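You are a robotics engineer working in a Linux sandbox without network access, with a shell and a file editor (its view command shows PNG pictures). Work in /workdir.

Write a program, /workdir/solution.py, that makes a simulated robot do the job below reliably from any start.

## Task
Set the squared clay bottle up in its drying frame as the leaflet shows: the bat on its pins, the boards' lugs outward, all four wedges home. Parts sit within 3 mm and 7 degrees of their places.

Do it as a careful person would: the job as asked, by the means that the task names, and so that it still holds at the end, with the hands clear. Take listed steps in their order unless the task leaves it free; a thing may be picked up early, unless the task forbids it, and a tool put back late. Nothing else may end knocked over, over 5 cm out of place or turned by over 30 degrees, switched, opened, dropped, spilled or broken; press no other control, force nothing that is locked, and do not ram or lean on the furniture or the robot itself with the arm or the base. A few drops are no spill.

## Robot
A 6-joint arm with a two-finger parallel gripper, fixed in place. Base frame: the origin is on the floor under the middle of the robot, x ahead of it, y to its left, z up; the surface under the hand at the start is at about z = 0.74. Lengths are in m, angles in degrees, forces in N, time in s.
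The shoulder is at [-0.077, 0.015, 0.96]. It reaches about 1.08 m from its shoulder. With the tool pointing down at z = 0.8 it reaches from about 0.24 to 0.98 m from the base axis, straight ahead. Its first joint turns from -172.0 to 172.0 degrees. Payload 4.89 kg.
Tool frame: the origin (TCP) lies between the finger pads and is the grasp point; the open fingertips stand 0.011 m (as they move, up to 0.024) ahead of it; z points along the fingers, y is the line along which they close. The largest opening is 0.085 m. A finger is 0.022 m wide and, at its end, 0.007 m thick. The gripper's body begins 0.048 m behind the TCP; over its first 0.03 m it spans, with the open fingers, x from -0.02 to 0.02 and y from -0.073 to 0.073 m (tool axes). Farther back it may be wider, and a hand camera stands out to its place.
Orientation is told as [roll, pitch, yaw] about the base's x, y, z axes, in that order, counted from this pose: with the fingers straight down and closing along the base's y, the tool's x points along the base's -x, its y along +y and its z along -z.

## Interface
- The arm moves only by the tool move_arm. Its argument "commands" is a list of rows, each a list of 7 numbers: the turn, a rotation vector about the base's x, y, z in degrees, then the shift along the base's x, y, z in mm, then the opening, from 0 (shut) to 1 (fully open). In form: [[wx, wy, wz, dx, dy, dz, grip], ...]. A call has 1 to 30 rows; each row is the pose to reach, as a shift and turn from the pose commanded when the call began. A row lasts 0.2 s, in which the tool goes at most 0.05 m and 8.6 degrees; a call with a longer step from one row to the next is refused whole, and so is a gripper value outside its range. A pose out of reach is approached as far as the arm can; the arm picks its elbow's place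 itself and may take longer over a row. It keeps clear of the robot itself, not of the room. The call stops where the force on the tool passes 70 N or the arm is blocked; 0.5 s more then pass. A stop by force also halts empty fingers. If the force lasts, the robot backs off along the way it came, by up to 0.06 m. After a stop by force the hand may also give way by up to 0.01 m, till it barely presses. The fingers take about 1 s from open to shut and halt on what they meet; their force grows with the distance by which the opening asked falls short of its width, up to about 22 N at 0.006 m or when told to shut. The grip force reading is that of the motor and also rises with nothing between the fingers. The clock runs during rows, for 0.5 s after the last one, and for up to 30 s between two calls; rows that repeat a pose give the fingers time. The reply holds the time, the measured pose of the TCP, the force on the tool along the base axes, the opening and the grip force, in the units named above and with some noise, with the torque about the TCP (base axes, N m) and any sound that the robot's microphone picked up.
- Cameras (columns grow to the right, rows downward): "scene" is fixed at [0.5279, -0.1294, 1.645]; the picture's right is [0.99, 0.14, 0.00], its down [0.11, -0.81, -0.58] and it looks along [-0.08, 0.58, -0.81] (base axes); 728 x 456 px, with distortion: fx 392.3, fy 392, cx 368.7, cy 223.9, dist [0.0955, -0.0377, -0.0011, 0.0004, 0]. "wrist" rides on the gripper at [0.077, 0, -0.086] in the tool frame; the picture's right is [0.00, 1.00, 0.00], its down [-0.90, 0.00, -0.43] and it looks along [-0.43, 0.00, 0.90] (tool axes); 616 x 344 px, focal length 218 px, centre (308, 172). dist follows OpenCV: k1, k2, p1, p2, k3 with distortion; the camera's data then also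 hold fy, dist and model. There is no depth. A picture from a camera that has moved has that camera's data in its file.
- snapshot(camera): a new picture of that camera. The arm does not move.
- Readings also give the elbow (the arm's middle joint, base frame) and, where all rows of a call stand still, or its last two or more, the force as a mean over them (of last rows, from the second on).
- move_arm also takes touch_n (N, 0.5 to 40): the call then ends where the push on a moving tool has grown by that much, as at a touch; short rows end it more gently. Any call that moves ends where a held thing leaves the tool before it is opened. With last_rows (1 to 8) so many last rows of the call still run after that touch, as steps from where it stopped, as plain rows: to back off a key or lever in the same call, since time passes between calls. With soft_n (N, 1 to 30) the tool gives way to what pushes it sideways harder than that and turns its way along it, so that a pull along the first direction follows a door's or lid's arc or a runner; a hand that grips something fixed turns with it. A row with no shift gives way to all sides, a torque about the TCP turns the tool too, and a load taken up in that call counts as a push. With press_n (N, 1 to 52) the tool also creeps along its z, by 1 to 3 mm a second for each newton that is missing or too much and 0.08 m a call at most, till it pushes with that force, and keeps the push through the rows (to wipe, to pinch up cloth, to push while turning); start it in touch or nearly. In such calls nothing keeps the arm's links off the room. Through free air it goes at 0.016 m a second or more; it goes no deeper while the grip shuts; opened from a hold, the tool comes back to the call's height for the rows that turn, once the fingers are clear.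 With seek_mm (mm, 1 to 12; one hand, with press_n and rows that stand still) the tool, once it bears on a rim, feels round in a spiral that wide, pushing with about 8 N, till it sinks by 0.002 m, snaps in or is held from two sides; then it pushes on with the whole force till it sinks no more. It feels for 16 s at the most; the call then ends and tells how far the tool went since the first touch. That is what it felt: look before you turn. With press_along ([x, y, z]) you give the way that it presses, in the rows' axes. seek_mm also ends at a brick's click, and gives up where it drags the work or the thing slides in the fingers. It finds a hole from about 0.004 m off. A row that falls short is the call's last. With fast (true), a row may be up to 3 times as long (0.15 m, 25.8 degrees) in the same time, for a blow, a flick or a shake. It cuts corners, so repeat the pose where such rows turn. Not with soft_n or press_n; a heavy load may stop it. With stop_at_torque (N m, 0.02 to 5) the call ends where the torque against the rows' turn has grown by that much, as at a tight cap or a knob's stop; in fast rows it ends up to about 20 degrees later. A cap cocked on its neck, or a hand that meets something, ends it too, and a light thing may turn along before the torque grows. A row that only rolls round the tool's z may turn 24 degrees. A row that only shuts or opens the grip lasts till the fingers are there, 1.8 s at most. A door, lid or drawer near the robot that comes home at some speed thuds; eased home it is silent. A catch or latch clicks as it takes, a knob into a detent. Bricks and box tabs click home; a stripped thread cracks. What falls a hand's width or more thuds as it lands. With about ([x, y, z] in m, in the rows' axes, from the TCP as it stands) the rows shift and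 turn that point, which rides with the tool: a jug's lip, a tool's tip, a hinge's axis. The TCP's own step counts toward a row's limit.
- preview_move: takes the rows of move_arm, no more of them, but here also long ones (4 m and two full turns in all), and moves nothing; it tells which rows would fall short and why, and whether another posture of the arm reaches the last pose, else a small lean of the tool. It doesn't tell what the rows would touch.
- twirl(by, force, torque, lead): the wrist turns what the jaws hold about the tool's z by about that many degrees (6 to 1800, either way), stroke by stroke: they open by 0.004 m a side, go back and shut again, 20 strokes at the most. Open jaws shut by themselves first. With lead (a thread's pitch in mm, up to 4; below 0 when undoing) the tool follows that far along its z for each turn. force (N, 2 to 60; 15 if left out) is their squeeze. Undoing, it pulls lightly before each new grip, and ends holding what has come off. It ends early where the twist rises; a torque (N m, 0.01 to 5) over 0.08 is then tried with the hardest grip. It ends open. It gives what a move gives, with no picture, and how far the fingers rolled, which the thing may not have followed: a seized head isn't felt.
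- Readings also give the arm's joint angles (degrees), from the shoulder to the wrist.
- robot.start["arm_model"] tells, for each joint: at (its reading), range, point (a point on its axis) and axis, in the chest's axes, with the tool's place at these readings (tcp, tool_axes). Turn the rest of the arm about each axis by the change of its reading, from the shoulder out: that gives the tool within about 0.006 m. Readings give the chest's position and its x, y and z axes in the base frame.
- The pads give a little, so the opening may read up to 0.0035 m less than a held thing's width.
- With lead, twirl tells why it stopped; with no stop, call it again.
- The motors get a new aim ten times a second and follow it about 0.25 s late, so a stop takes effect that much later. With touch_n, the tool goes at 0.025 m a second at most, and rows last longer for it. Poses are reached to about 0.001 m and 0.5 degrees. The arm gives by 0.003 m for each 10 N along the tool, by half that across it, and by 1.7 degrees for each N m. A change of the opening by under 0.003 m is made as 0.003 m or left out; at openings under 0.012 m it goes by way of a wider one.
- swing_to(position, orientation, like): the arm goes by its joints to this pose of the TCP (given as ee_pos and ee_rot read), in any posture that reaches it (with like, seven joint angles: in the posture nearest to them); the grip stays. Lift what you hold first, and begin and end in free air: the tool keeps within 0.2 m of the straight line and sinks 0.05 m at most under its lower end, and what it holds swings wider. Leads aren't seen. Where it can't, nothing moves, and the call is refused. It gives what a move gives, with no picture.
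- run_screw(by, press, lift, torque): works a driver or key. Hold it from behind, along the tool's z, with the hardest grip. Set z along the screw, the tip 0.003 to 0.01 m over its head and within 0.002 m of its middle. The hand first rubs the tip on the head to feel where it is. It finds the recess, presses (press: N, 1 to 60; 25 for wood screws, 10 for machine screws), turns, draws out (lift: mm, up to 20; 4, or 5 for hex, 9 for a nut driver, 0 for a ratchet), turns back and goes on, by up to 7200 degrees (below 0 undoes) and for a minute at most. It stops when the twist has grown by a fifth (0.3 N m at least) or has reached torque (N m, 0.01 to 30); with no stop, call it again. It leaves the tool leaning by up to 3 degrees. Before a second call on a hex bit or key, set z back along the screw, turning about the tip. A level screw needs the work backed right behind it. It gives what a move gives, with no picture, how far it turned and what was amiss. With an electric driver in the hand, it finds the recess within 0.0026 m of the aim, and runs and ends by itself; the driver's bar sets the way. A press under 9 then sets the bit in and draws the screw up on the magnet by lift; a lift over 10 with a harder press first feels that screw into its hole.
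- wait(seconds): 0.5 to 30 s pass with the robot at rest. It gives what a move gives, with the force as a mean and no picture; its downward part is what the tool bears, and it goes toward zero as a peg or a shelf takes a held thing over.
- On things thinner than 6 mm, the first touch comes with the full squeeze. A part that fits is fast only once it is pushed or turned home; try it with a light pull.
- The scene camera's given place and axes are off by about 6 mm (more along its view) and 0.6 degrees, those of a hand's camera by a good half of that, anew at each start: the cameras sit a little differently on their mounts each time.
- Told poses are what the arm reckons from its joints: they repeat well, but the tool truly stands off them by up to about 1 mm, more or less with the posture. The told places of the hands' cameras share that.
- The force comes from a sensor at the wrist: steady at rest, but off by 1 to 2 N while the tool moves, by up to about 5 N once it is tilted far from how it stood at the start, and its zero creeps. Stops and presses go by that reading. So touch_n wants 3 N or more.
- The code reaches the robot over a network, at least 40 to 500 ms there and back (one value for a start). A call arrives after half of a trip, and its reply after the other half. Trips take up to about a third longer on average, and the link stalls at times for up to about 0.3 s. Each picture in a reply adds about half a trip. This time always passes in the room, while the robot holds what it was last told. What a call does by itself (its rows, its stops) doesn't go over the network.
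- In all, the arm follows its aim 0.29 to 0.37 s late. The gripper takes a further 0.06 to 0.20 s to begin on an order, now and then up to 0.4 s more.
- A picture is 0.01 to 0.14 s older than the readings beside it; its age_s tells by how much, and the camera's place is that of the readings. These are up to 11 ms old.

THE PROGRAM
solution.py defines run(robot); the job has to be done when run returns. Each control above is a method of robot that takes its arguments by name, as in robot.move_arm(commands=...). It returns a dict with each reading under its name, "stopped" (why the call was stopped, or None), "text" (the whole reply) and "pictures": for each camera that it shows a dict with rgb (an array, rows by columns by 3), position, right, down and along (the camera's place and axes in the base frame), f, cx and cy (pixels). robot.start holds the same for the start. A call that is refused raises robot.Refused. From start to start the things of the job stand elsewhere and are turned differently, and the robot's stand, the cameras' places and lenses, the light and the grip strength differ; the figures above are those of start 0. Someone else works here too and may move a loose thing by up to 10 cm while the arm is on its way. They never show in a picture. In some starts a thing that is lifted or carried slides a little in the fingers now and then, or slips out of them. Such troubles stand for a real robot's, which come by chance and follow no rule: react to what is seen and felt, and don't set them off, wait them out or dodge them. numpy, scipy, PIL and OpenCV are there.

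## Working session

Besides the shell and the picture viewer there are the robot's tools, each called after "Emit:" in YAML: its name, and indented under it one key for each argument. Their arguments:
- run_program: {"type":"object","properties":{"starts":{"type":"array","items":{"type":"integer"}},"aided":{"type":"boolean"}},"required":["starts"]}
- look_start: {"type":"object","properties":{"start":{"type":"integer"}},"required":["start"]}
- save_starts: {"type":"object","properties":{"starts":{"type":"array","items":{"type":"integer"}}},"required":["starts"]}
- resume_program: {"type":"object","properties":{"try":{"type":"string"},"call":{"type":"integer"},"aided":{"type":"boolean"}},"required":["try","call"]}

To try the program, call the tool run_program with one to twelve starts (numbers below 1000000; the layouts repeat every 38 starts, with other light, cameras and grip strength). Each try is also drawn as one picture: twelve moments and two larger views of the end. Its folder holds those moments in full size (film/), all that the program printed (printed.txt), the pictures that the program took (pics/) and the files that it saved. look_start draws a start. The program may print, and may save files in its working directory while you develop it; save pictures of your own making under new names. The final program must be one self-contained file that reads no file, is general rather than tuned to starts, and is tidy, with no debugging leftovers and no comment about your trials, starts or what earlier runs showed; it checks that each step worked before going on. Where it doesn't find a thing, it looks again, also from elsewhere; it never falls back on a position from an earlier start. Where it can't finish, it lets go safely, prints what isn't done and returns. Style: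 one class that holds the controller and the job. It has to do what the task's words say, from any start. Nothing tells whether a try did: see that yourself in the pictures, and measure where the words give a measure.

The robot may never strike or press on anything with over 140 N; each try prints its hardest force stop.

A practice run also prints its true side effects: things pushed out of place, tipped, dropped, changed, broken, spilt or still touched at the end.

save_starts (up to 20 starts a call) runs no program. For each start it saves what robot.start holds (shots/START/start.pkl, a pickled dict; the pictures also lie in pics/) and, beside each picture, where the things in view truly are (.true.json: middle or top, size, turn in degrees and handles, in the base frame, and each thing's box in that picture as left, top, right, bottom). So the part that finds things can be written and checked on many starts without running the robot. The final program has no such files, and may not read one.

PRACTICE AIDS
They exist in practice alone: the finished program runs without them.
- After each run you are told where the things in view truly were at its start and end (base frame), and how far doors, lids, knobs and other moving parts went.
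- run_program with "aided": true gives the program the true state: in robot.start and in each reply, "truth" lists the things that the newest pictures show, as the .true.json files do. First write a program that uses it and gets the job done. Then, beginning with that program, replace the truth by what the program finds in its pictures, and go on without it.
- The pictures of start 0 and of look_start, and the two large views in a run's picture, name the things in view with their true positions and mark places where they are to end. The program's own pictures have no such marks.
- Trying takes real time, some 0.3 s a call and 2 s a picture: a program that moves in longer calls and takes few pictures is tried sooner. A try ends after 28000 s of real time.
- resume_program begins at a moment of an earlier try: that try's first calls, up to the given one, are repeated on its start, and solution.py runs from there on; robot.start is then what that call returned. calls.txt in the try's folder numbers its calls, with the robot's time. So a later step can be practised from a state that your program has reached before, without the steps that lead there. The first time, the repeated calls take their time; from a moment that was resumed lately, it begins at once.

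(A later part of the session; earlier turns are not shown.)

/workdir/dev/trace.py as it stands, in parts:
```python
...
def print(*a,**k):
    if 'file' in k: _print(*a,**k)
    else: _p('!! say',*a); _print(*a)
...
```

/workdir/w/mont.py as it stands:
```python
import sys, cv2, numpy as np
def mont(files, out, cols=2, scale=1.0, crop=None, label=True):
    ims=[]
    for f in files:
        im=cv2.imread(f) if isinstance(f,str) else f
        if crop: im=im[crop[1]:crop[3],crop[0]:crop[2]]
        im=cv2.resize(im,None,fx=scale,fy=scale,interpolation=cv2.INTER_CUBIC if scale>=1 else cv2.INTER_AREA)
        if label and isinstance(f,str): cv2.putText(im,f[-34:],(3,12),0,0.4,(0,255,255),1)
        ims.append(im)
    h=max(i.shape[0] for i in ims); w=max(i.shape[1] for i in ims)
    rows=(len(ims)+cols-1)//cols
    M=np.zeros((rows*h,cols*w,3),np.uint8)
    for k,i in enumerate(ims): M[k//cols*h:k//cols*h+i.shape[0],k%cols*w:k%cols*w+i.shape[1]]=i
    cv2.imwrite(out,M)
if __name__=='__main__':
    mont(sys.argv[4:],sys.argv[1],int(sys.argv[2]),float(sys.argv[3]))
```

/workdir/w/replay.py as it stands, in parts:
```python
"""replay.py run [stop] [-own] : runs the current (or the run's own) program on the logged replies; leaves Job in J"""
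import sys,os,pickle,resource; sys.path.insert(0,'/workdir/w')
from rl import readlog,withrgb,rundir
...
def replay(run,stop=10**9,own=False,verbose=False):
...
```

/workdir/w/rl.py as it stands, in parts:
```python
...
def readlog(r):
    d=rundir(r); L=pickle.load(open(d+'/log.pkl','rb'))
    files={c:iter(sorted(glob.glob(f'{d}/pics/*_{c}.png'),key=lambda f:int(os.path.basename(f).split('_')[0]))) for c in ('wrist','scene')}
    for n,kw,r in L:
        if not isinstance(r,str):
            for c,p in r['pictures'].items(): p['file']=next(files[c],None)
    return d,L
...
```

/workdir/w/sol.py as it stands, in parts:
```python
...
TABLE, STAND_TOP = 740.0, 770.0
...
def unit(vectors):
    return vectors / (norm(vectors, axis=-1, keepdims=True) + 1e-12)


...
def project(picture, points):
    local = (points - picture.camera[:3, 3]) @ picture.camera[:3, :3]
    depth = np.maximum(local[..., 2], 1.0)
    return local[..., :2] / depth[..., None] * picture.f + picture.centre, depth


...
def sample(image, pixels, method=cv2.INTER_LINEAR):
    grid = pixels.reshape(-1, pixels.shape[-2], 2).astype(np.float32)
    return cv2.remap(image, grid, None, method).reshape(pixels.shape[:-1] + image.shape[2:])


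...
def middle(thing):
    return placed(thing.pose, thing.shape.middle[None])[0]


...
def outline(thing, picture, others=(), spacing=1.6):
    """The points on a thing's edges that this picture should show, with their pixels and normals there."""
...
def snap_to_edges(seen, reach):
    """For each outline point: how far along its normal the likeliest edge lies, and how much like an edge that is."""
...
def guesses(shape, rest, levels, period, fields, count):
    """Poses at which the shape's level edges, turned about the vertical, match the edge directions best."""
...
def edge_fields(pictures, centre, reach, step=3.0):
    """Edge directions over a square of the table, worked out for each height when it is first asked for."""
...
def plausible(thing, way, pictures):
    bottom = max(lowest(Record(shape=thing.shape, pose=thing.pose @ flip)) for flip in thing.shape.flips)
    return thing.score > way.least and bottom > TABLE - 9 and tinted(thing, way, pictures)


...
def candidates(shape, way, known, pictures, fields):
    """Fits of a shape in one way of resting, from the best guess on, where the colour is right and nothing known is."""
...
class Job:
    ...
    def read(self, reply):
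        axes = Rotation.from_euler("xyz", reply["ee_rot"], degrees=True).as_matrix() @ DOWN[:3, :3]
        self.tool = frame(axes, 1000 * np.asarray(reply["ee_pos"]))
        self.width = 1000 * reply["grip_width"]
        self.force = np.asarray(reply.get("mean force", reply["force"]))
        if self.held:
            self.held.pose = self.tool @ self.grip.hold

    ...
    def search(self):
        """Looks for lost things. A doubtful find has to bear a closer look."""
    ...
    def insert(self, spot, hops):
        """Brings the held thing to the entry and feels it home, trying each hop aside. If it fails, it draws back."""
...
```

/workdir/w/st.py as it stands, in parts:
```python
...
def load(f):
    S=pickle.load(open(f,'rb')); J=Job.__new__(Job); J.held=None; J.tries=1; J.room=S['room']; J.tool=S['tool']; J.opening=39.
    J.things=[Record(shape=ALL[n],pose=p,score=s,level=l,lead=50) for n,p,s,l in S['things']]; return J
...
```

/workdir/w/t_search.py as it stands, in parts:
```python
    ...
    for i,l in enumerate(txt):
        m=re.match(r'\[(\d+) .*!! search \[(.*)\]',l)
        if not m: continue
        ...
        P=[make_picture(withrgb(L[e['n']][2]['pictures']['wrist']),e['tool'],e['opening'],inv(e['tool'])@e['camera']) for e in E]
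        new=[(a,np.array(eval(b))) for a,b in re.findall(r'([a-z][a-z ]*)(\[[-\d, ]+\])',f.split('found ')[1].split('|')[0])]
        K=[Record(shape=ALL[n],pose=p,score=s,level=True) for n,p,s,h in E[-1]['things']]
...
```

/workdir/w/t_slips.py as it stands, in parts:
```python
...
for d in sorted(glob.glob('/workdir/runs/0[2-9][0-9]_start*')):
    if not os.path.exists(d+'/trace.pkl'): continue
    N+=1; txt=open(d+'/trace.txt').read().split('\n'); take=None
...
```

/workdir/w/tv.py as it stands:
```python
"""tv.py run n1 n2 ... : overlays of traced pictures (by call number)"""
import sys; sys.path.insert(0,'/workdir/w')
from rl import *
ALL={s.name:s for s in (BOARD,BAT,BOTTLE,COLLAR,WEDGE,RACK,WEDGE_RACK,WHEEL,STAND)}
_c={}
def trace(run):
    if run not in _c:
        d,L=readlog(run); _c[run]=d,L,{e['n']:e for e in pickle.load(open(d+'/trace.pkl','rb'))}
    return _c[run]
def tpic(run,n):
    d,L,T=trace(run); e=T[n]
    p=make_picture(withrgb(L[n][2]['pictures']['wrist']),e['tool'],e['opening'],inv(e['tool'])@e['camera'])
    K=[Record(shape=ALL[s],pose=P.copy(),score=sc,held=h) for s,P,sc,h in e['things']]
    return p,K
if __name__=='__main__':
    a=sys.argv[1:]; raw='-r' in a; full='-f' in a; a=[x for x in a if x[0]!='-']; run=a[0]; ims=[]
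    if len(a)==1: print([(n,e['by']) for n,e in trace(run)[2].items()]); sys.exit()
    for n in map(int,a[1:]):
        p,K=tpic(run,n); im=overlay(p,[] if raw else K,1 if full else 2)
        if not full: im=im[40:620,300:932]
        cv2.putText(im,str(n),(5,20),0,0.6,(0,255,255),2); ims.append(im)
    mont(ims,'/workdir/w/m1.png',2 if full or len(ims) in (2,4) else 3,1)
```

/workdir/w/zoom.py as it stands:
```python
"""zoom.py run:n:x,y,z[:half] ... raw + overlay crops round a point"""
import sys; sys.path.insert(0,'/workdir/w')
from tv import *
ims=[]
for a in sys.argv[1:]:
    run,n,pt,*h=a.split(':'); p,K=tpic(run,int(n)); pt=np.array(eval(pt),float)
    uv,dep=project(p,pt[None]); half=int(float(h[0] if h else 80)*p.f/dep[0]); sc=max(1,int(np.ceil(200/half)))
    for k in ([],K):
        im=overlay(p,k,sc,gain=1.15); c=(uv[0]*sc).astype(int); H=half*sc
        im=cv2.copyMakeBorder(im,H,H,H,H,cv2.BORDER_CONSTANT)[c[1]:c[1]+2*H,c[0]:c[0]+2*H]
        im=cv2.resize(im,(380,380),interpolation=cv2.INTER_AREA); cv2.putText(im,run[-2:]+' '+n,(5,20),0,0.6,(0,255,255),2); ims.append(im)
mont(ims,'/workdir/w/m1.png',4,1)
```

```bash
cd /workdir && cat > w/mkstate.py <<'EOF'
"""mkstate.py run n ... : replays a run's survey for the room map, takes the things from the trace at picture n -> w/case_<start>_<n>.pkl"""
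import sys,pickle; sys.path.insert(0,'/workdir/w')
from replay import replay
from rl import readlog,eepose
run=sys.argv[1]; d,L=readlog(run); T={e['n']:e for e in pickle.load(open(d+'/trace.pkl','rb'))}
first=min(n for n,e in T.items() if e['by']=='refit')
J=replay(run,first,own=True)['J']
for n in map(int,sys.argv[2:]):
    e=T[n]
    pickle.dump(dict(room=J.room,tool=e['tool'],things=[(s,p,sc,True) for s,p,sc,h in e['things']]),open('/workdir/w/case_%s_%d.pkl'%(run.split('start')[1],n),'wb'))
EOF
(python w/mkstate.py 030_start2007 445; python w/mkstate.py 030_start2009 1015 989 963) > /tmp/a.txt 2>&1 &
(python w/mkstate.py 030_start2011 334; python w/mkstate.py 030_start2012 1179) > /tmp/b.txt 2>&1; wait; tail -n 3 /tmp/a.txt /tmp/b.txt; ls w/case*; grep -E '!!|found|take ' runs/030_start2012/trace.txt | head -40 | cut -c1-170
```

```text
==> /tmp/a.txt <==
stop at 30 move_arm
stop at 30 move_arm

==> /tmp/b.txt <==
stop at 31 move_arm
stop at 31 move_arm
w/case_2007_445.pkl
w/case_2009_1015.pkl
w/case_2009_963.pkl
w/case_2009_989.pkl
w/case_2011_334.pkl
w/case_2012_1179.pkl
w/cases.py
[28 t54] found wheel[516, 446, 769] 0.54 L0 t0, bat[348, 559, 783] 0.63 Linf t0, bottle[660, 299, 815] 0.50 Linf t0, collar[751, 432, 748] 0.55 Linf t0, board rack[795, 2
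[32 t88] take bat cost 1.3 to wheel grasp (0.0 0.0 13.4 | 127.3 127.3 0.0) out 1
[63 t147] take board cost 5.4 to board rack grasp (0.0 -12.7 94.4 | -87.3 -87.3 -55.6) out 1
[93 t208] take board cost 1.3 to bat grasp (0.0 4.0 113.9 | 127.3 127.3 0.0) out 1
[127 t278] take board cost 5.6 to board rack grasp (0.0 -12.7 94.4 | -87.3 87.3 55.6) out 1
[155 t332] take board cost 4.1 to bat grasp (0.0 14.1 112.9 | 117.6 117.6 -18.6) out 1
[189 t401] take bottle cost 0.9 to bat grasp (0.0 0.0 147.1 | 90.0 155.9 0.0) out 1
[219 t459] take board cost 5.7 to board rack grasp (0.0 -11.8 114.1 | -100.8 100.8 41.8) out 1
[248 t518] take board cost 3.8 to bat grasp (0.0 8.0 113.9 | 127.3 127.3 0.0) out 1
[260 t548] !! lose board[685, 304, 1003] 0.54 L72 t0
[260 t548] !! say Trying again: (test) let the board fall.
[260 t548] !! search [685. 304. 770.]
[266 t558] found board[685, 304, 798] 0.54 L40 t0 | missing []
[272 t583] take board cost 3.7 to bat grasp (0.0 14.1 112.9 | 117.6 117.6 -18.6) out 1
[288 t618] !! lose board[481, 403, 893] 0.58 L81 t0
[288 t618] !! say Trying again: (test) let the board fall.
[288 t618] !! search [481. 403. 770.]
[294 t629] found board[408, 402, 746] 0.70 L74 t84 | missing []
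[299 t659] take board cost 13.5 to board rack grasp (2.4 -10.3 116.2 | -111.6 107.4 41.2) out 2
[328 t723] take board cost 3.8 to bat grasp (0.0 8.0 113.9 | 127.3 127.3 0.0) out 1
[340 t751] !! lose board[793, 289, 1003] 0.54 L62 t0
[340 t751] !! say Trying again: (test) let the board fall.
[340 t751] !! search [793. 289. 770.]
[346 t762] found board[918, 440, 804] 0.34 L12 t15~ | missing []
[360 t814] found board[614, 477, 768] 0.63 L12 t92~ | missing []
[371 t873] take board cost 16.4 to !! table grasp (0.0 -12.5 79.2 | -54.3 -54.3 -77.6) out 1
[389 t909]   hold same 0.62 slid 0.72 (0.5 -6.5 0.1 | -3.4 -0.3 -0.5) chg (0.7 -6.5 0.1 | -3.4 -0.4 -0.6) w54.0 !! SLID
[400 t930] take board cost 4.9 to board rack grasp (0.0 -11.8 100.1 | -100.8 -100.8 -41.8) out 1
[429 t987] take board cost 3.8 to bat grasp (0.0 14.1 112.9 | 117.6 117.6 -18.6) out 1
[462 t1055] !! make room board[623, 479, 768] 0.57 L21 t89~
[462 t1055] !! drag board[623, 479, 768] 0.57 L21 t89~ [ 21. 118.   0.] (614.7 479.4 820.9 | -173.3 30.5 22.8)
[470 t1081] !! lose board[623, 479, 768] 0.57 L21 t89~
[470 t1081] !! dragged [648. 593. 873.] [ 0.5 -0.6 -2.1]
[470 t1081] !! search [637. 562. 770.]
[477 t1098] found board[605, 526, 766] 0.45 L13 t91~ | missing []
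[489 t1141] !! make room board[612, 526, 770] 0.53 L22 t90~
[489 t1141] !! drag board[612, 526, 770] 0.53 L22 t90~ [40. 69.  0.] (608.4 524.9 805.2 | -155.9 -90.0 -0.0)
[494 t1160]   feel () left 8.4 !!
[495 t1161] !! lose board[612, 526, 770] 0.53 L22 t90~
[495 t1161] !! dragged [609. 525. 867.] [ 0.4 -0.4 -1.3]
```

```bash
cd /workdir && awk -F'[][ ]' '$2>=429 && $2<=462' runs/030_start2012/trace.txt | cut -c1-200; echo; awk -F'[][ ]' '$2>=902 && $2<=937' runs/030_start2009/trace.txt | cut -c1-200;  grep -E "found" runs/030_start2009/trace.txt | cut -c1-120 | head -12; python w/zoom.py 030_start2009:957:274,689,754:130 030_start2009:960:274,689,754:130 030_start2009:966:274,689,754:100 030_start2012:1173:611,528,768:100
```

```text
[429 t987] refit True board[779, 207, 806] 0.55 L76 t0 moved (-0.3 -0.8 0.2 | 0.0 0.0 -0.4)
[429 t987] take board cost 3.8 to bat grasp (0.0 14.1 112.9 | 117.6 117.6 -18.6) out 1
[433 t998]   there 0.53 n180 of 0.55 
[435 t1003]   there 0.58 n178 of 0.55 
[439 t1011]   weight 0.37 
[447 t1024]   hold same 0.69 slid 0.71 (-0.0 0.5 0.2 | 0.1 0.0 0.2) chg (0.4 0.7 -0.1 | 0.3 -0.1 0.5) w54.0 
[449 t1027]   kept 0.83 of 184 
[451 t1034]   insert bat 1 True short 0.9 
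[457 t1044] confirm bat 0.2d/0.3 s0.60  
[457 t1044] confirm board 3 0.2d/0.4 s0.48  
[457 t1044] ===== board 4
[462 t1055] refit True board[623, 479, 768] 0.57 L21 t89~ moved (0.5 0.7 0.5 | 0.4 -1.3 0.5)
[462 t1055] !! make room board[623, 479, 768] 0.57 L21 t89~
[462 t1055] !! drag board[623, 479, 768] 0.57 L21 t89~ [ 21. 118.   0.] (614.7 479.4 820.9 | -173.3 30.5 22.8)

[902 t2107] refit True wedge[43, 800, 776] 0.54 L4 t0 moved (0.5 0.1 -0.0 | 0.0 -0.0 0.8)
[902 t2107] take wedge cost 7.4 to collar grasp (0.0 13.0 27.5 | 127.3 -127.3 0.0) out 1
[906 t2115]   there 0.54 n88 of 0.54 
[908 t2121]   there 0.52 n88 of 0.54 
[912 t2129]   weight 0.82 
[920 t2142]   hold same 0.61 slid 0.65 (-0.0 0.4 -0.7 | 0.5 -0.1 -0.3) chg (-0.0 0.1 0.0 | 0.0 -0.1 -0.1) w28.1 
[922 t2146]   kept 0.57 of 90 
[925 t2156]   insert collar 1 True short 1.4 
[931 t2167] confirm bat 0.0d/0.5 s0.55  
[931 t2167] confirm collar 0.3d/1.8 s0.52  
[931 t2167] confirm wedge 3 0.1d/0.4 s0.45  
[931 t2167] ===== wedge 4
[937 t2181] refit True wedge[274, 689, 755] 0.52 L73 t90~ moved (-0.1 0.1 -0.1 | 0.0 0.2 -0.2)
[937 t2181] !! make room wedge[274, 689, 755] 0.52 L73 t90~
[937 t2181] !! drag wedge[274, 689, 755] 0.52 L73 t90~ [-160.  -58.    0.] (260.0 694.6 794.6 | 56.7 -155.7 7.5)
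[27 t55] found wheel[375, 516, 768] 0.50 L0 t0, bat[296, 752, 783] 0.63 Linf t0, bottle[351, 286, 815] 0.53 Linf t0, col
[77 t189] found board[475, 218, 746] 0.79 L92 t84 | missing []
[318 t725] found board[587, 366, 749] 0.66 L71 t90 | missing []
[406 t930] found collar[500, 412, 778] 0.55 Linf t20~ | missing []
[500 t1138] found  | missing [('wedge', 1)]
[509 t1162] found wedge[192, 317, 746] 0.44 L58 t90 | missing []
[538 t1240] found wedge[196, 641, 746] 0.50 L47 t90 | missing []
[597 t1374] found wedge[220, 618, 815] 0.30 L2 t153~ | missing []
[612 t1419] found wedge[604, 526, 744] 0.56 L28 t87~ | missing []
[643 t1503] found wedge[271, 679, 782] 0.28 L8 t30~ | missing []
[662 t1556] found wedge[274, 689, 755] 0.47 L67 t90~ | missing []
[691 t1636] found wedge[519, 665, 746] 0.49 L37 t90 | missing []
```

View /workdir/w/m1.png

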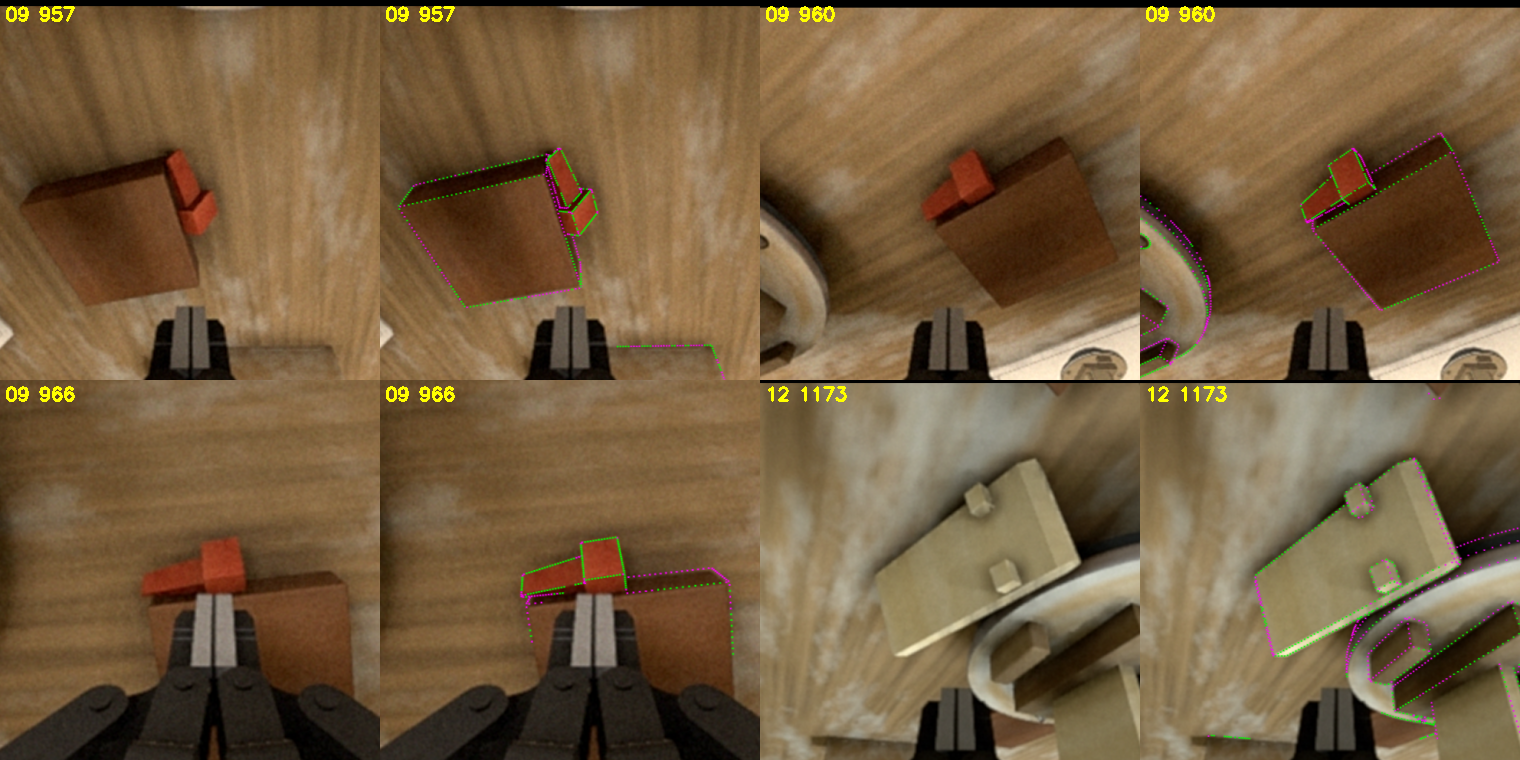

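```bash
cd /workdir && cat > w/t_one.py <<'EOF'
"""t_one.py run n0 n1 x,y,z(truth) spot reach kind: which guesses come near the truth"""
import sys; sys.path.insert(0,'/workdir/w')
from tv import *
run,n0,n1=sys.argv[1],int(sys.argv[2]),int(sys.argv[3]); tru=np.array(eval(sys.argv[4]),float); spot=np.array(eval(sys.argv[5]),float); reach=float(sys.argv[6]); shape=ALL[sys.argv[7]]
d,L,T=trace(run); ns=[n for n in sorted(T) if n0<n<=n1]; P=[tpic(run,n)[0] for n in ns]
K=tpic(run,max(n for n in T if n<=n0))[1]; K=[k for k in K if not k.held]
K=[k for k in tpic(run,n1)[1] if any(k.shape is j.shape and norm(middle(k)-middle(j))<3 for j in K)]
print(ns,len(K))
F=edge_fields(P,spot,reach)
for i,way in enumerate(shape.rests):
    G=guesses(shape,way.pose,way.levels,way.period,F,40); D=[norm(middle(Record(shape=shape,pose=g))-tru) for g in G]
    j=int(np.argmin(D))
    if D[j]<30:
        out=[]
        for k,(t,w,near) in enumerate(islice(candidates(shape,way,K,P,F),10)): out.append('%.2f/%.0f%s'%(t.score,norm(middle(t)-tru),'' if plausible(t,w,near) else 'x'))
        print(i,'rank',j,'d %.0f'%D[j],out,flush=True)
EOF
python w/t_one.py 030_start2011 327 334 472,448,852 474,425,770 190 board; python w/t_one.py 030_start2011 340 349 472,448,852 474,425,770 380 board;  python w/t_one.py 030_start2012 340 346 614,477,768 793,289,770 190 board; python w/zoom.py 030_start2011:332:472,448,852:110 030_start2011:343:472,448,852:110 030_start2011:345:472,448,852:110 030_start2011:347:472,448,852:110
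```

```text
[330, 332, 334] 14
[343, 345, 347, 349] 14
[342, 344, 346] 14
1 rank 38 d 28 ['0.70/351', '0.11/346x', '0.10/223x', '0.13/215x', '0.39/370x', '0.16/354x', '0.23/94x', '0.16/115x', '0.26/312x', '0.11/207x']
6 rank 37 d 11 ['0.39/282x', '0.36/269x', '0.21/293x', '0.17/137x', '0.16/180x', '0.26/114x', '0.08/90x', '0.26/126x', '0.25/164x', '0.13/204x']
7 rank 9 d 9 ['0.18/267x', '0.20/266x', '0.23/283x', '0.20/126x', '0.18/99x', '0.27/45x', '0.27/108x', '0.21/19x', '0.22/13x', '0.17/147x']
8 rank 34 d 21 ['0.71/350', '0.21/333x', '0.20/343x', '0.23/328x', '0.21/292x', '0.24/257x', '0.27/246x', '0.16/300x', '0.77/351', '0.25/148x']
9 rank 35 d 24 ['0.48/352', '0.23/104x', '0.11/80x', '0.26/139x', '0.32/85x', '0.16/160x', '0.23/260x', '0.31/317x', '0.09/217x', '0.16/171x']
10 rank 32 d 16 ['0.65/352', '0.30/300x', '0.31/306x', '0.29/319x', '0.21/148x', '0.23/307x', '0.07/356x', '0.18/53x', '0.08/345x', '0.18/325x']
13 rank 37 d 22 ['0.20/314x', '0.28/142x', '0.18/301x', '0.14/333x', '0.19/324x', '0.19/82x', '0.17/340x', '0.15/265x', '0.78/351', '0.35/305x']
```

View /workdir/w/m1.png

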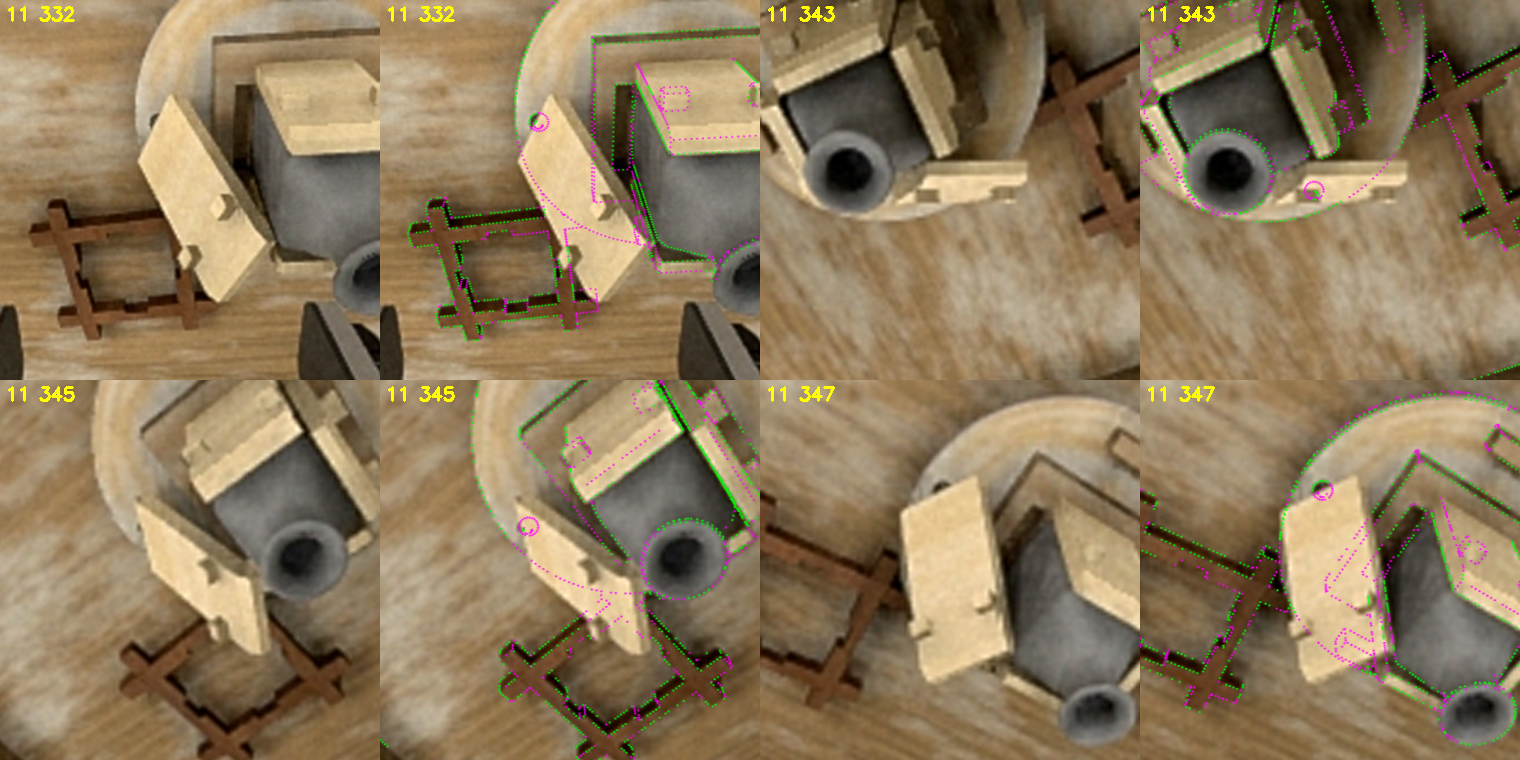

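```bash
cd /workdir && cat w/t_slips.py | head -40; for d in runs/02[0-9]_* runs/030_*; do [ -f $d/trace.txt ] && awk -v r=${d##*/} '/slipped out/{s=1; print r, prev; next} s&&/found/{print "      ->", $0; if($0!~/missing \[\(/) s=0} {prev=$0}' $d/trace.txt; done | sed -E 's/ t[0-9]+\]/]/; s/\| missing \[\]//; s/!! lose //; s/_start/ /' | paste -sd' ' | sed -E 's/ (0[23][0-9] [0-9]+ \[)/\n\1/g; s/ +/ /g; s/ L[0-9inf]+//g' | cut -c1-190; python -c "import cv2; print(cv2.__version__, cv2.createLineSegmentDetector())"
```

```text
import sys,re; sys.path.insert(0,'/workdir/w')
from rl import *
N=0
for d in sorted(glob.glob('/workdir/runs/0[2-9][0-9]_start*')):
    if not os.path.exists(d+'/trace.pkl'): continue
    N+=1; txt=open(d+'/trace.txt').read().split('\n'); take=None
    for i,l in enumerate(txt):
        m=re.match(r'\[(\d+) t\d+\] take (\w+) cost \S+ to (.*) grasp',l)
        if m: take=m; last=[x for x in txt[:i] if 'refit True' in x][-1]
        if 'slipped' in l:
            n=int(re.match(r'\[(\d+)',l)[1]); a=np.array(eval(re.search(r'\w(\[.*?\])',last[8:])[1])); b=np.array(eval(re.search(r'\w(\[.*?\])',txt[i-1][8:])[1]))
            f=[x for x in txt[i:] if re.search(r'found \w',x)]
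            print(os.path.basename(d),take[2],'to',take[3],'call +%d'%(n-int(take[1])),'way %.0f up %.0f'%(norm((b-a)[:2]),b[2]-a[2]),'->',f[0].split('found ')[1].split('|')[0][:60] if f else None)
print(N)
020 12 [41] bat[343, 634, 839] 0.68 t0 -> [48] found bat[330, 683, 792] 0.68 t5~ 
021 16 [161] bottle[558, 307, 925] 0.48 t0 -> [167] found bottle[606, 397, 768] 0.25 t90 
021 16 [328] board[901, 383, 862] 0.63 t88 -> [335] found board[900, 385, 746] 0.63 t84 
021 17 [212] board[609, -253, 863] 0.72 t73 -> [218] found board[615, -235, 746] 0.72 t84 
021 17 [291] board[808, -393, 855] 0.79 t84 -> [298] found board[781, -388, 746] 0.76 t84 
021 21 [46] bat[445, 446, 837] 0.63 t1 -> [53] found bat[449, 449, 811] 0.61 t9~ 
023 13 [42] bat[382, 510, 839] 0.69 t0 -> [48] found bat[380, 513, 812] 0.65 t2~ 
023 13 [179] bottle[281, 409, 860] 0.57 t0 -> [185] found bottle[282, 411, 815] 0.49 t0 
023 13 [286] board[642, 100, 794] 0.64 t90 -> [293] found board[641, 96, 749] 0.63 t90 
023 15 [101] board[710, 199, 865] 0.68 t71 -> [107] found board[709, 172, 746] 0.72 t84 
023 15 [205] board[589, 458, 1003] 0.54 t1~ -> [211] found board[721, 435, 818] 0.27 t6~ 
023 15 [364] board[602, 392, 858] 0.59 t51 -> [370] found board[626, 482, 761] 0.60 t78~ 
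023 15 [418] board[667, 307, 858] 0.53 t0~ -> [425] found board[657, 368, 773] 0.48 t97~ 
023 15 [620] wedge[379, 677, 955] 0.55 t0 -> [627] found wedge[320, 769, 746] 0.47 t90 
023 15 [759] wedge[124, 715, 850] 0.59 t71 -> [766] found wedge[111, 734, 746] 0.49 t90 
023 15 [781] wedge[103, 730, 791] 0.55 t90 -> [787] found wedge[55, 763, 746] 0.54 t90 
023 7 [278] board[798, 122, 861] 0.66 t79 -> [284] found board[801, 109, 746] 0.68 t84 
023 7 [493] wedge[487, 607, 1000] 0.61 t0 -> [499] found wedge[438, 599, 746] 0.46 t90 
025 29 [154] board[940, 276, 873] 0.67 t81 -> [160] found board[971, 262, 749] 0.57 t90 
027 542 [164] bottle[751, -6, 861] 0.49 t0 -> [170] found | missing [('bottle', 1)] -> [179] found bottle[717, -117, 776] 0.56 t91~ 
027 542 [291] board[601, -355, 851] 0.53 t0 -> [297] found board[600, -355, 806] 0.57 t0 
027 542 [312] board[600, -355, 851] 0.55 t0 -> [318] found board[600, -365, 812] 0.63 t13~ 
027 542 [470] collar[797, -163, 986] 0.64 t0 -> [476] found collar[799, -169, 748] 0.58 t0 
027 643 [195] bottle[387, 321, 860] 0.53 t0 -> [201] found bottle[387, 320, 815] 0.47 t0 
027 643 [571] wedge[416, 701, 1001] 0.57 t1 -> [577] found wedge[439, 588, 746] 0.56 t90 
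027 643 [797] wedge[241, 696, 956] 0.58 t0 -> [804] found wedge[152, 678, 746] 0.56 t90 
028 1000 [193] bottle[338, 342, 860] 0.50 t1 -> [199] found bottle[340, 342, 815] 0.49 t0 
028 441 [296] board[528, 432, 893] 0.46 t2 -> [303] found board[561, 434, 779] 0.60 t59~ 
029 2004 [41] bat[367, 630, 837] 0.62 t0 -> [47] found bat[348, 674, 800] 0.60 t13~ 
029 2004 [367] board[296, 435, 795] 0.64 t84 -> [374] found board[297, 433, 746] 0.65 t84 
029 2004 [417] board[710, 350, 851] 0.51 t0 -> [423] found board[704, 357, 810] 0.46 t169~ 
029 2005 [41] bat[441, 628, 883] 0.68 t0 -> [48] found bat[430, 660, 790] 0.71 t5~ 
029 2005 [505] wedge[392, 597, 1030] 0.62 t0 -> [512] found wedge[357, 604, 746] 0.58 t90 
029 2005 [587] wedge[225, 617, 840] 0.58 t52 -> [594] found wedge[235, 550, 746] 0.55 t90 
029 2005 [689] wedge[281, 563, 774] 0.60 t90 -> [696] found wedge[300, 574, 754] 0.59 t90 
029 2006 [662] wedge[232, 723, 956] 0.60 t0 -> [668] found wedge[173, 741, 746] 0.56 t90 
029 2006 [769] wedge[176, 743, 851] 0.62 t93 -> [775] found wedge[200, 713, 746] 0.59 t90 
030 2007 [46] bat[448, 517, 839] 0.66 t0 -> [53] found bat[446, 526, 812] 0.63 t9~ 
030 2009 [71] board[463, 226, 792] 0.65 t84 -> [77] found board[475, 218, 746] 0.79 t84 
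030 2009 [532] wedge[259, 640, 955] 0.57 t0 -> [538] found wedge[196, 641, 746] 0.50 t90 
030 2009 [685] wedge[505, 684, 848] 0.58 t80 -> [691] found wedge[519, 665, 746] 0.49 t90 
030 2009 [888] wedge[44, 801, 807] 0.55 t0 -> [896] found wedge[42, 800, 776] 0.48 t0 
030 2010 [162] board[639, 279, 851] 0.56 t0 -> [168] found board[607, 350, 759] 0.63 t77~ 
4.12.0 < cv2.LineSegmentDetector 0x7f58c5458c10>
```

```bash
cd /workdir && cat src/b_camera.py
```

```text
# ---------------------------------------------------------------- pictures

MOUNT = shift(77, 0, -86) @ turn(y=-25.5) @ turn(z=90)


def make_picture(data, tool, opening, mount):
    rgb = np.asarray(data["rgb"])
    picture = Record(rgb=rgb, f=data["f"], centre=np.array([data["cx"] - 0.5, data["cy"] - 0.5]),
                     tool=tool, opening=opening, slopes=None)
    picture.tones = tones(picture)
    set_mount(picture, mount)
    return picture


def set_mount(picture, mount):
    """Puts the camera on the hand, and blanks what the fingers hide from it."""
    picture.camera = picture.tool @ mount
    hidden = np.ones(picture.rgb.shape[:2], np.uint8)
    hidden[3:-3, 3:-3] = 0
    for corners in finger_boxes(picture.opening) + [box(-20, 20, -40, 40, -60, -48)]:
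        corners = np.clip(corners, [-14, -99, -65], [14, 99, 99])
        pixels, _ = project(picture, placed(picture.tool, corners))
        cv2.fillConvexPoly(hidden, cv2.convexHull(pixels.round().astype(np.int32)), 1)
    picture.usable = 1 - cv2.dilate(hidden, np.ones((7, 7), np.uint8))


def project(picture, points):
    local = (points - picture.camera[:3, 3]) @ picture.camera[:3, :3]
    depth = np.maximum(local[..., 2], 1.0)
    return local[..., :2] / depth[..., None] * picture.f + picture.centre, depth


def on_level(picture, pixels, z):
    """Where the rays through these pixels meet the height z."""
    rays = np.concatenate([(pixels - picture.centre) / picture.f, np.ones_like(pixels[..., :1])], -1)
    rays = rays @ picture.camera[:3, :3].T
    return picture.camera[:3, 3] + rays * (z - picture.camera[2, 3]) / np.minimum(rays[..., 2:], -1e-6)


def sample(image, pixels, method=cv2.INTER_LINEAR):
    grid = pixels.reshape(-1, pixels.shape[-2], 2).astype(np.float32)
    return cv2.remap(image, grid, None, method).reshape(pixels.shape[:-1] + image.shape[2:])


def viewpoint(target, distance, azimuth, slant=0.0):
    """The tool pose whose camera sees the target clear of the fingers, looking slant away from straight down."""
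    sight = turn(z=azimuth) @ turn(y=-slant)
    pose = sight @ turn(y=12) @ DOWN
    pose[:3, 3] = target + distance * sight[:3, 2] - pose[:3, :3] @ MOUNT[:3, 3]
    return pose


def level_grid(centre, reach, step):
    """Points of a level square; its rows go along y."""
    steps = np.arange(-reach, reach + step / 2, step)
    x, y = np.meshgrid(centre[0] + steps, centre[1] + steps)
    return np.dstack([x, y, np.full(x.shape, centre[2])]).astype(np.float32)


def from_above(picture, image, grid, slant=60.0):
    """An image of this picture, redrawn on a level grid, and where it is valid."""
    pixels, _ = project(picture, grid)
    rays = grid - picture.camera[:3, 3]
    steep = np.hypot(rays[..., 0], rays[..., 1]) < -rays[..., 2] * np.tan(np.radians(slant))
    return sample(image, pixels), steep & (sample(picture.usable, pixels, cv2.INTER_NEAREST) > 0)


def blur(image, sigma):
    return cv2.GaussianBlur(image, (0, 0), sigma)


def grain_matches(pictures, table, step=1.6):
    """Spots of the table's grain, as pixels in two pictures each."""
    centre = np.mean([picture.camera[:3, 3] for picture in pictures], 0)
    grid = level_grid([centre[0], centre[1], table], 680, step)
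    layers = []
    for picture in pictures:
        grey, valid = from_above(picture, np.log(picture.rgb[..., 1:].mean(2, dtype=np.float32) + 8), grid, 52)
        grain = blur(grey, 1.0) - blur(grey, 4.0)
        strong = cv2.dilate((np.abs(grain) > 0.2).astype(np.uint8), np.ones((9, 9), np.uint8)) > 0
        grain /= np.sqrt(blur(grain ** 2, 6.0) + 1e-4)
        valid = cv2.erode((valid & ~strong).astype(np.uint8), np.ones((19, 19), np.uint8))
        layers.append((np.clip(128 + 45 * grain, 0, 255).astype(np.uint8), valid))
    matches = []
    for i, (grain, valid) in enumerate(layers):
        spots = cv2.goodFeaturesToTrack(grain, 250, 0.05, 10, mask=valid, blockSize=13)
        for j in range(i + 1, len(layers) if spots is not None else 0):
            here = spots[layers[j][1][spots[:, 0, 1].astype(int), spots[:, 0, 0].astype(int)] > 0]
            if len(here) < 8:
                continue
            there, found, error = cv2.calcOpticalFlowPyrLK(grain, layers[j][0], here, None, maxLevel=1)
            good = (found[:, 0] > 0) & (error[:, 0] < 22)
            ends = [grid[0, 0] + np.pad(step * cells[good, 0], ((0, 0), (0, 1))) for cells in (here, there)]
            one, other = pictures[i], pictures[j]
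            matches.append((one, project(one, ends[0])[0], other, project(other, ends[1])[0]))
    return matches


def calibrate(pictures):
    """How the camera truly sits on the hand: the way in which the table's grain overlaps between pictures."""
    def mount_for(state):
        return shift(*state[3:6]) @ MOUNT @ turn(*state[:3])

    def misfit(state):
        mount = mount_for(state)
        for picture in pictures:
            picture.camera = picture.tool @ mount
        gaps = [(on_level(one, here, TABLE + state[6]) - on_level(other, there, TABLE + state[6]))[:, :2].ravel()
                for one, here, other, there in matches]
        return np.concatenate(gaps + [state * [0.2, 0.2, 0.2, 0.02, 0.02, 0.02, 0.2]])

    state = np.zeros(7)
    for scale in (1.5, 0.5, 0.4):
        matches = grain_matches(pictures, TABLE + state[6])
        state = least_squares(misfit, state, loss="cauchy", f_scale=scale).x
        for picture in pictures:
            set_mount(picture, mount_for(state))
    return mount_for(state)


def told_camera(data):
    axes = Rotation.from_matrix(np.stack([data["right"], data["down"], data["along"]], 1)).as_matrix()
    return frame(axes, 1000 * np.asarray(data["position"]))


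def tool_from_camera(camera, offset):
    """The camera's told pose is finer than the tool's, but it is off by a fixed turn and shift."""
    return frame(turn(*offset[:3])[:3, :3] @ camera[:3, :3], camera[:3, 3] + offset[3:]) @ inv(MOUNT)
```

```bash
cd /workdir && cp -r src w/src_030 && cat > w/lines.py <<'EOF'
import sys; sys.path.insert(0,'/workdir/w')
from tv import *
from itertools import combinations

def stray_edges(picture, known):
    """Straight edges that no known thing accounts for, each as the rays to its two ends."""
    free = picture.usable.copy()
    for thing in known:
        free[tuple(outline(thing, picture, known).pixels.round().astype(int).T[::-1])] = 0
    ends = cv2.createLineSegmentDetector().detect(picture.rgb[..., 1].copy())[0].reshape(-1, 2, 2)
    spots = np.linspace(ends[:, 0], ends[:, 1], 9, axis=1)
    stray = sample(cv2.erode(free, np.ones((3, 3), np.uint8)), spots, cv2.INTER_NEAREST).mean(1) > 0.4
    ends = ends[stray & (norm(ends[:, 1] - ends[:, 0], axis=1) > 12)]
    return np.pad((ends - picture.centre) / picture.f, ((0, 0), (0, 0), (0, 1)), constant_values=1) @ picture.camera[:3, :3].T

def stray_lines(pictures, known, count=12):
    views = [(picture.camera[:3, 3], stray_edges(picture, known)) for picture in pictures]
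    lines = []
    for (eye, rays), (other_eye, other_rays) in combinations(views, 2):
        normals, other_normals = (unit(np.cross(r[:, 0], r[:, 1])) for r in (rays, other_rays))
        one = eye + rays[:, None] * ((other_normals @ (other_eye - eye))[None, :, None] / np.einsum('iek,jk->ije', rays, other_normals))[..., None]
        two = other_eye + other_rays[None] * ((normals @ (eye - other_eye))[:, None, None] / np.einsum('jek,ik->ije', other_rays, normals))[..., None]
        length = norm(one[:, :, 1] - one[:, :, 0], axis=-1)
        miss = norm(one - two, axis=-1).sum(-1)
        z = one[..., 2]
        good = (length > 35) & (length < 125) & (miss < 0.8 * length) & (z.min(-1) > TABLE - 5) & (z.max(-1) > TABLE + 6) & (z.max(-1) < TABLE + 220)
        lines.append(one[good])
    lines = np.concatenate(lines)
    spots = np.linspace(lines[:, 0], lines[:, 1], 12, axis=1)
    support = 0
    for picture in pictures:
        pixels = project(picture, spots)[0]
        normals = np.repeat(unit(pixels[:, -1] - pixels[:, 0])[:, ::-1] * [1, -1], 12, 0)
        seen = Record(picture=picture, pixels=pixels.reshape(-1, 2), normals=normals)
        support += np.nan_to_num(snap_to_edges(seen, 1.5)[1]).reshape(-1, 12).mean(1)
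    return lines[np.argsort(-support)], -np.sort(-support)

def cases():
    import re
    for f in sorted(glob.glob('/workdir/runs/0[23]*/trace.txt')):
        run=f.split('/')[-2]; txt=open(f).read().split('\n')
        if not os.path.exists(f[:-3]+'pkl'): continue
        for i,l in enumerate(txt):
            m=re.match(r'\[(\d+) .*!! search \[(.*)\]',l)
            if not m or not any('lose board' in x for x in txt[i-3:i]): continue
            n0=int(m[1]); fl=[x for x in txt[i:] if '] found' in x][0]; n1=int(re.match(r'\[(\d+)',fl)[1])
            # the find that held
            ok=None
            for j,x in enumerate(txt[i+1:i+40]):
                if '!! search' in x or 'Giving' in x: break
                q=re.search(r'found board(\[.*?\]) (.*?)\|',x)
                if q: ok=(np.array(eval(q[1]),float),q[2])
                if 'refit False' in x: ok=None
                if '=====' in x: break
            if run=='030_start2011': ok=(np.array([472,448,852.]),'missed')
            if run=='030_start2012' and n0>500: continue
            if ok is None: continue
            new=[(a,np.array(eval(b))) for a,b in re.findall(r'([a-z][a-z ]*)(\[[-\d, ]+\])',fl.split('found ')[1].split('|')[0])]
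            yield run,n0,n1,np.array(m[2].split(),float),ok,new
def load_case(run,n0,n1,new):
    d,L,T=trace(run); P=[tpic(run,n)[0] for n in sorted(T) if n0<n<=n1]
    K=[k for k in tpic(run,n1)[1] if not any(k.shape.name==a.strip() and norm(middle(k)-b)<2 for a,b in new)]
    _c.clear() if False else None
    return P,K
if __name__=='__main__':
    for run,n0,n1,spot,ok,new in cases():
        P,K=load_case(run,n0,n1,new); t=time.time()
        lines,sup=stray_lines(P,K)
        near=np.flatnonzero(norm(lines-ok[0],axis=2).max(1)<68)
        print(run,n0,ok[1],len(P),'lines',len(lines),'ranks',near[:6],'%.1fs'%(time.time()-t),flush=True)
EOF
python w/lines.py 2>&1 | grep -v Warn | tail -70
```

```text
  profiles.append([across, np.maximum(across - askew, 0)] / sample(layer.edge, seen.pixels[None])[0, :, None])
  profiles.append([across, np.maximum(across - askew, 0)] / sample(layer.edge, seen.pixels[None])[0, :, None])
  merit = (strength ** 2 / (1 + strength ** 2))[:, 1:-1] * ((peak > before) & (peak >= after))
  nudge = 0.25 * (before[best] - after[best]) / np.minimum(before[best] - 2 * peak[best] + after[best], -1e-6)
021_start16 328 0.63 L67 t84  3 lines 50 ranks [0 1 2 3 4 5] 0.1s
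021_start17 212 0.72 L100 t84  3 lines 145 ranks [0 1 3 4 5 6] 0.3s
021_start17 291 0.76 L104 t84  3 lines 165 ranks [0 1 2 3 4 5] 0.2s
023_start0 90 0.63 L50 t90  3 lines 113 ranks [0 1 2 5 6 7] 0.2s
023_start13 286 0.63 L69 t90  3 lines 46 ranks [0 1 2 3 4 5] 0.1s
023_start15 101 0.72 L110 t84  3 lines 20 ranks [0 1 2 3 4 6] 0.1s
023_start15 205 0.27 L8 t6~  3 lines 27 ranks [] 0.2s
023_start15 217 0.32 L4 t15~  3 lines 28 ranks [] 0.1s
023_start15 364 0.60 L12 t78~  3 lines 42 ranks [0 1 2 3 4 6] 0.1s
023_start15 376 0.40 L21 t165~  3 lines 68 ranks [] 0.2s
023_start15 388 0.62 L45 t90  3 lines 28 ranks [3 4 5 6] 0.2s
023_start15 418 0.48 L30 t97~  3 lines 39 ranks [0 1 2 3 6 7] 0.1s
023_start7 278 0.68 L61 t84  3 lines 39 ranks [0 1 2 3 4 5] 0.1s
024_start26 324 0.71 L13 t98~  3 lines 36 ranks [0 1 2 3 4 5] 0.2s
025_start29 133 0.59 L81 t90  3 lines 107 ranks [0 1 2 3 4 5] 0.2s
025_start29 154 0.57 L57 t90  3 lines 72 ranks [0 1 2 3 4 5] 0.1s
025_start32 176 0.53 L21 t84  3 lines 140 ranks [ 7 11 14] 0.2s
025_start32 230 0.65 L39 t96~, board[847, 134, 746] 0.68 L35 t84  3 lines 161 ranks [3 4 5 7 8 9] 0.2s
Traceback (most recent call last):
  File "/workdir/w/lines.py", line 68, in <module>
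    lines,sup=stray_lines(P,K)
              ~~~~~~~~~~~^^^^^
  File "/workdir/w/lines.py", line 28, in stray_lines
    lines = np.concatenate(lines)
ValueError: need at least one array to concatenate
```

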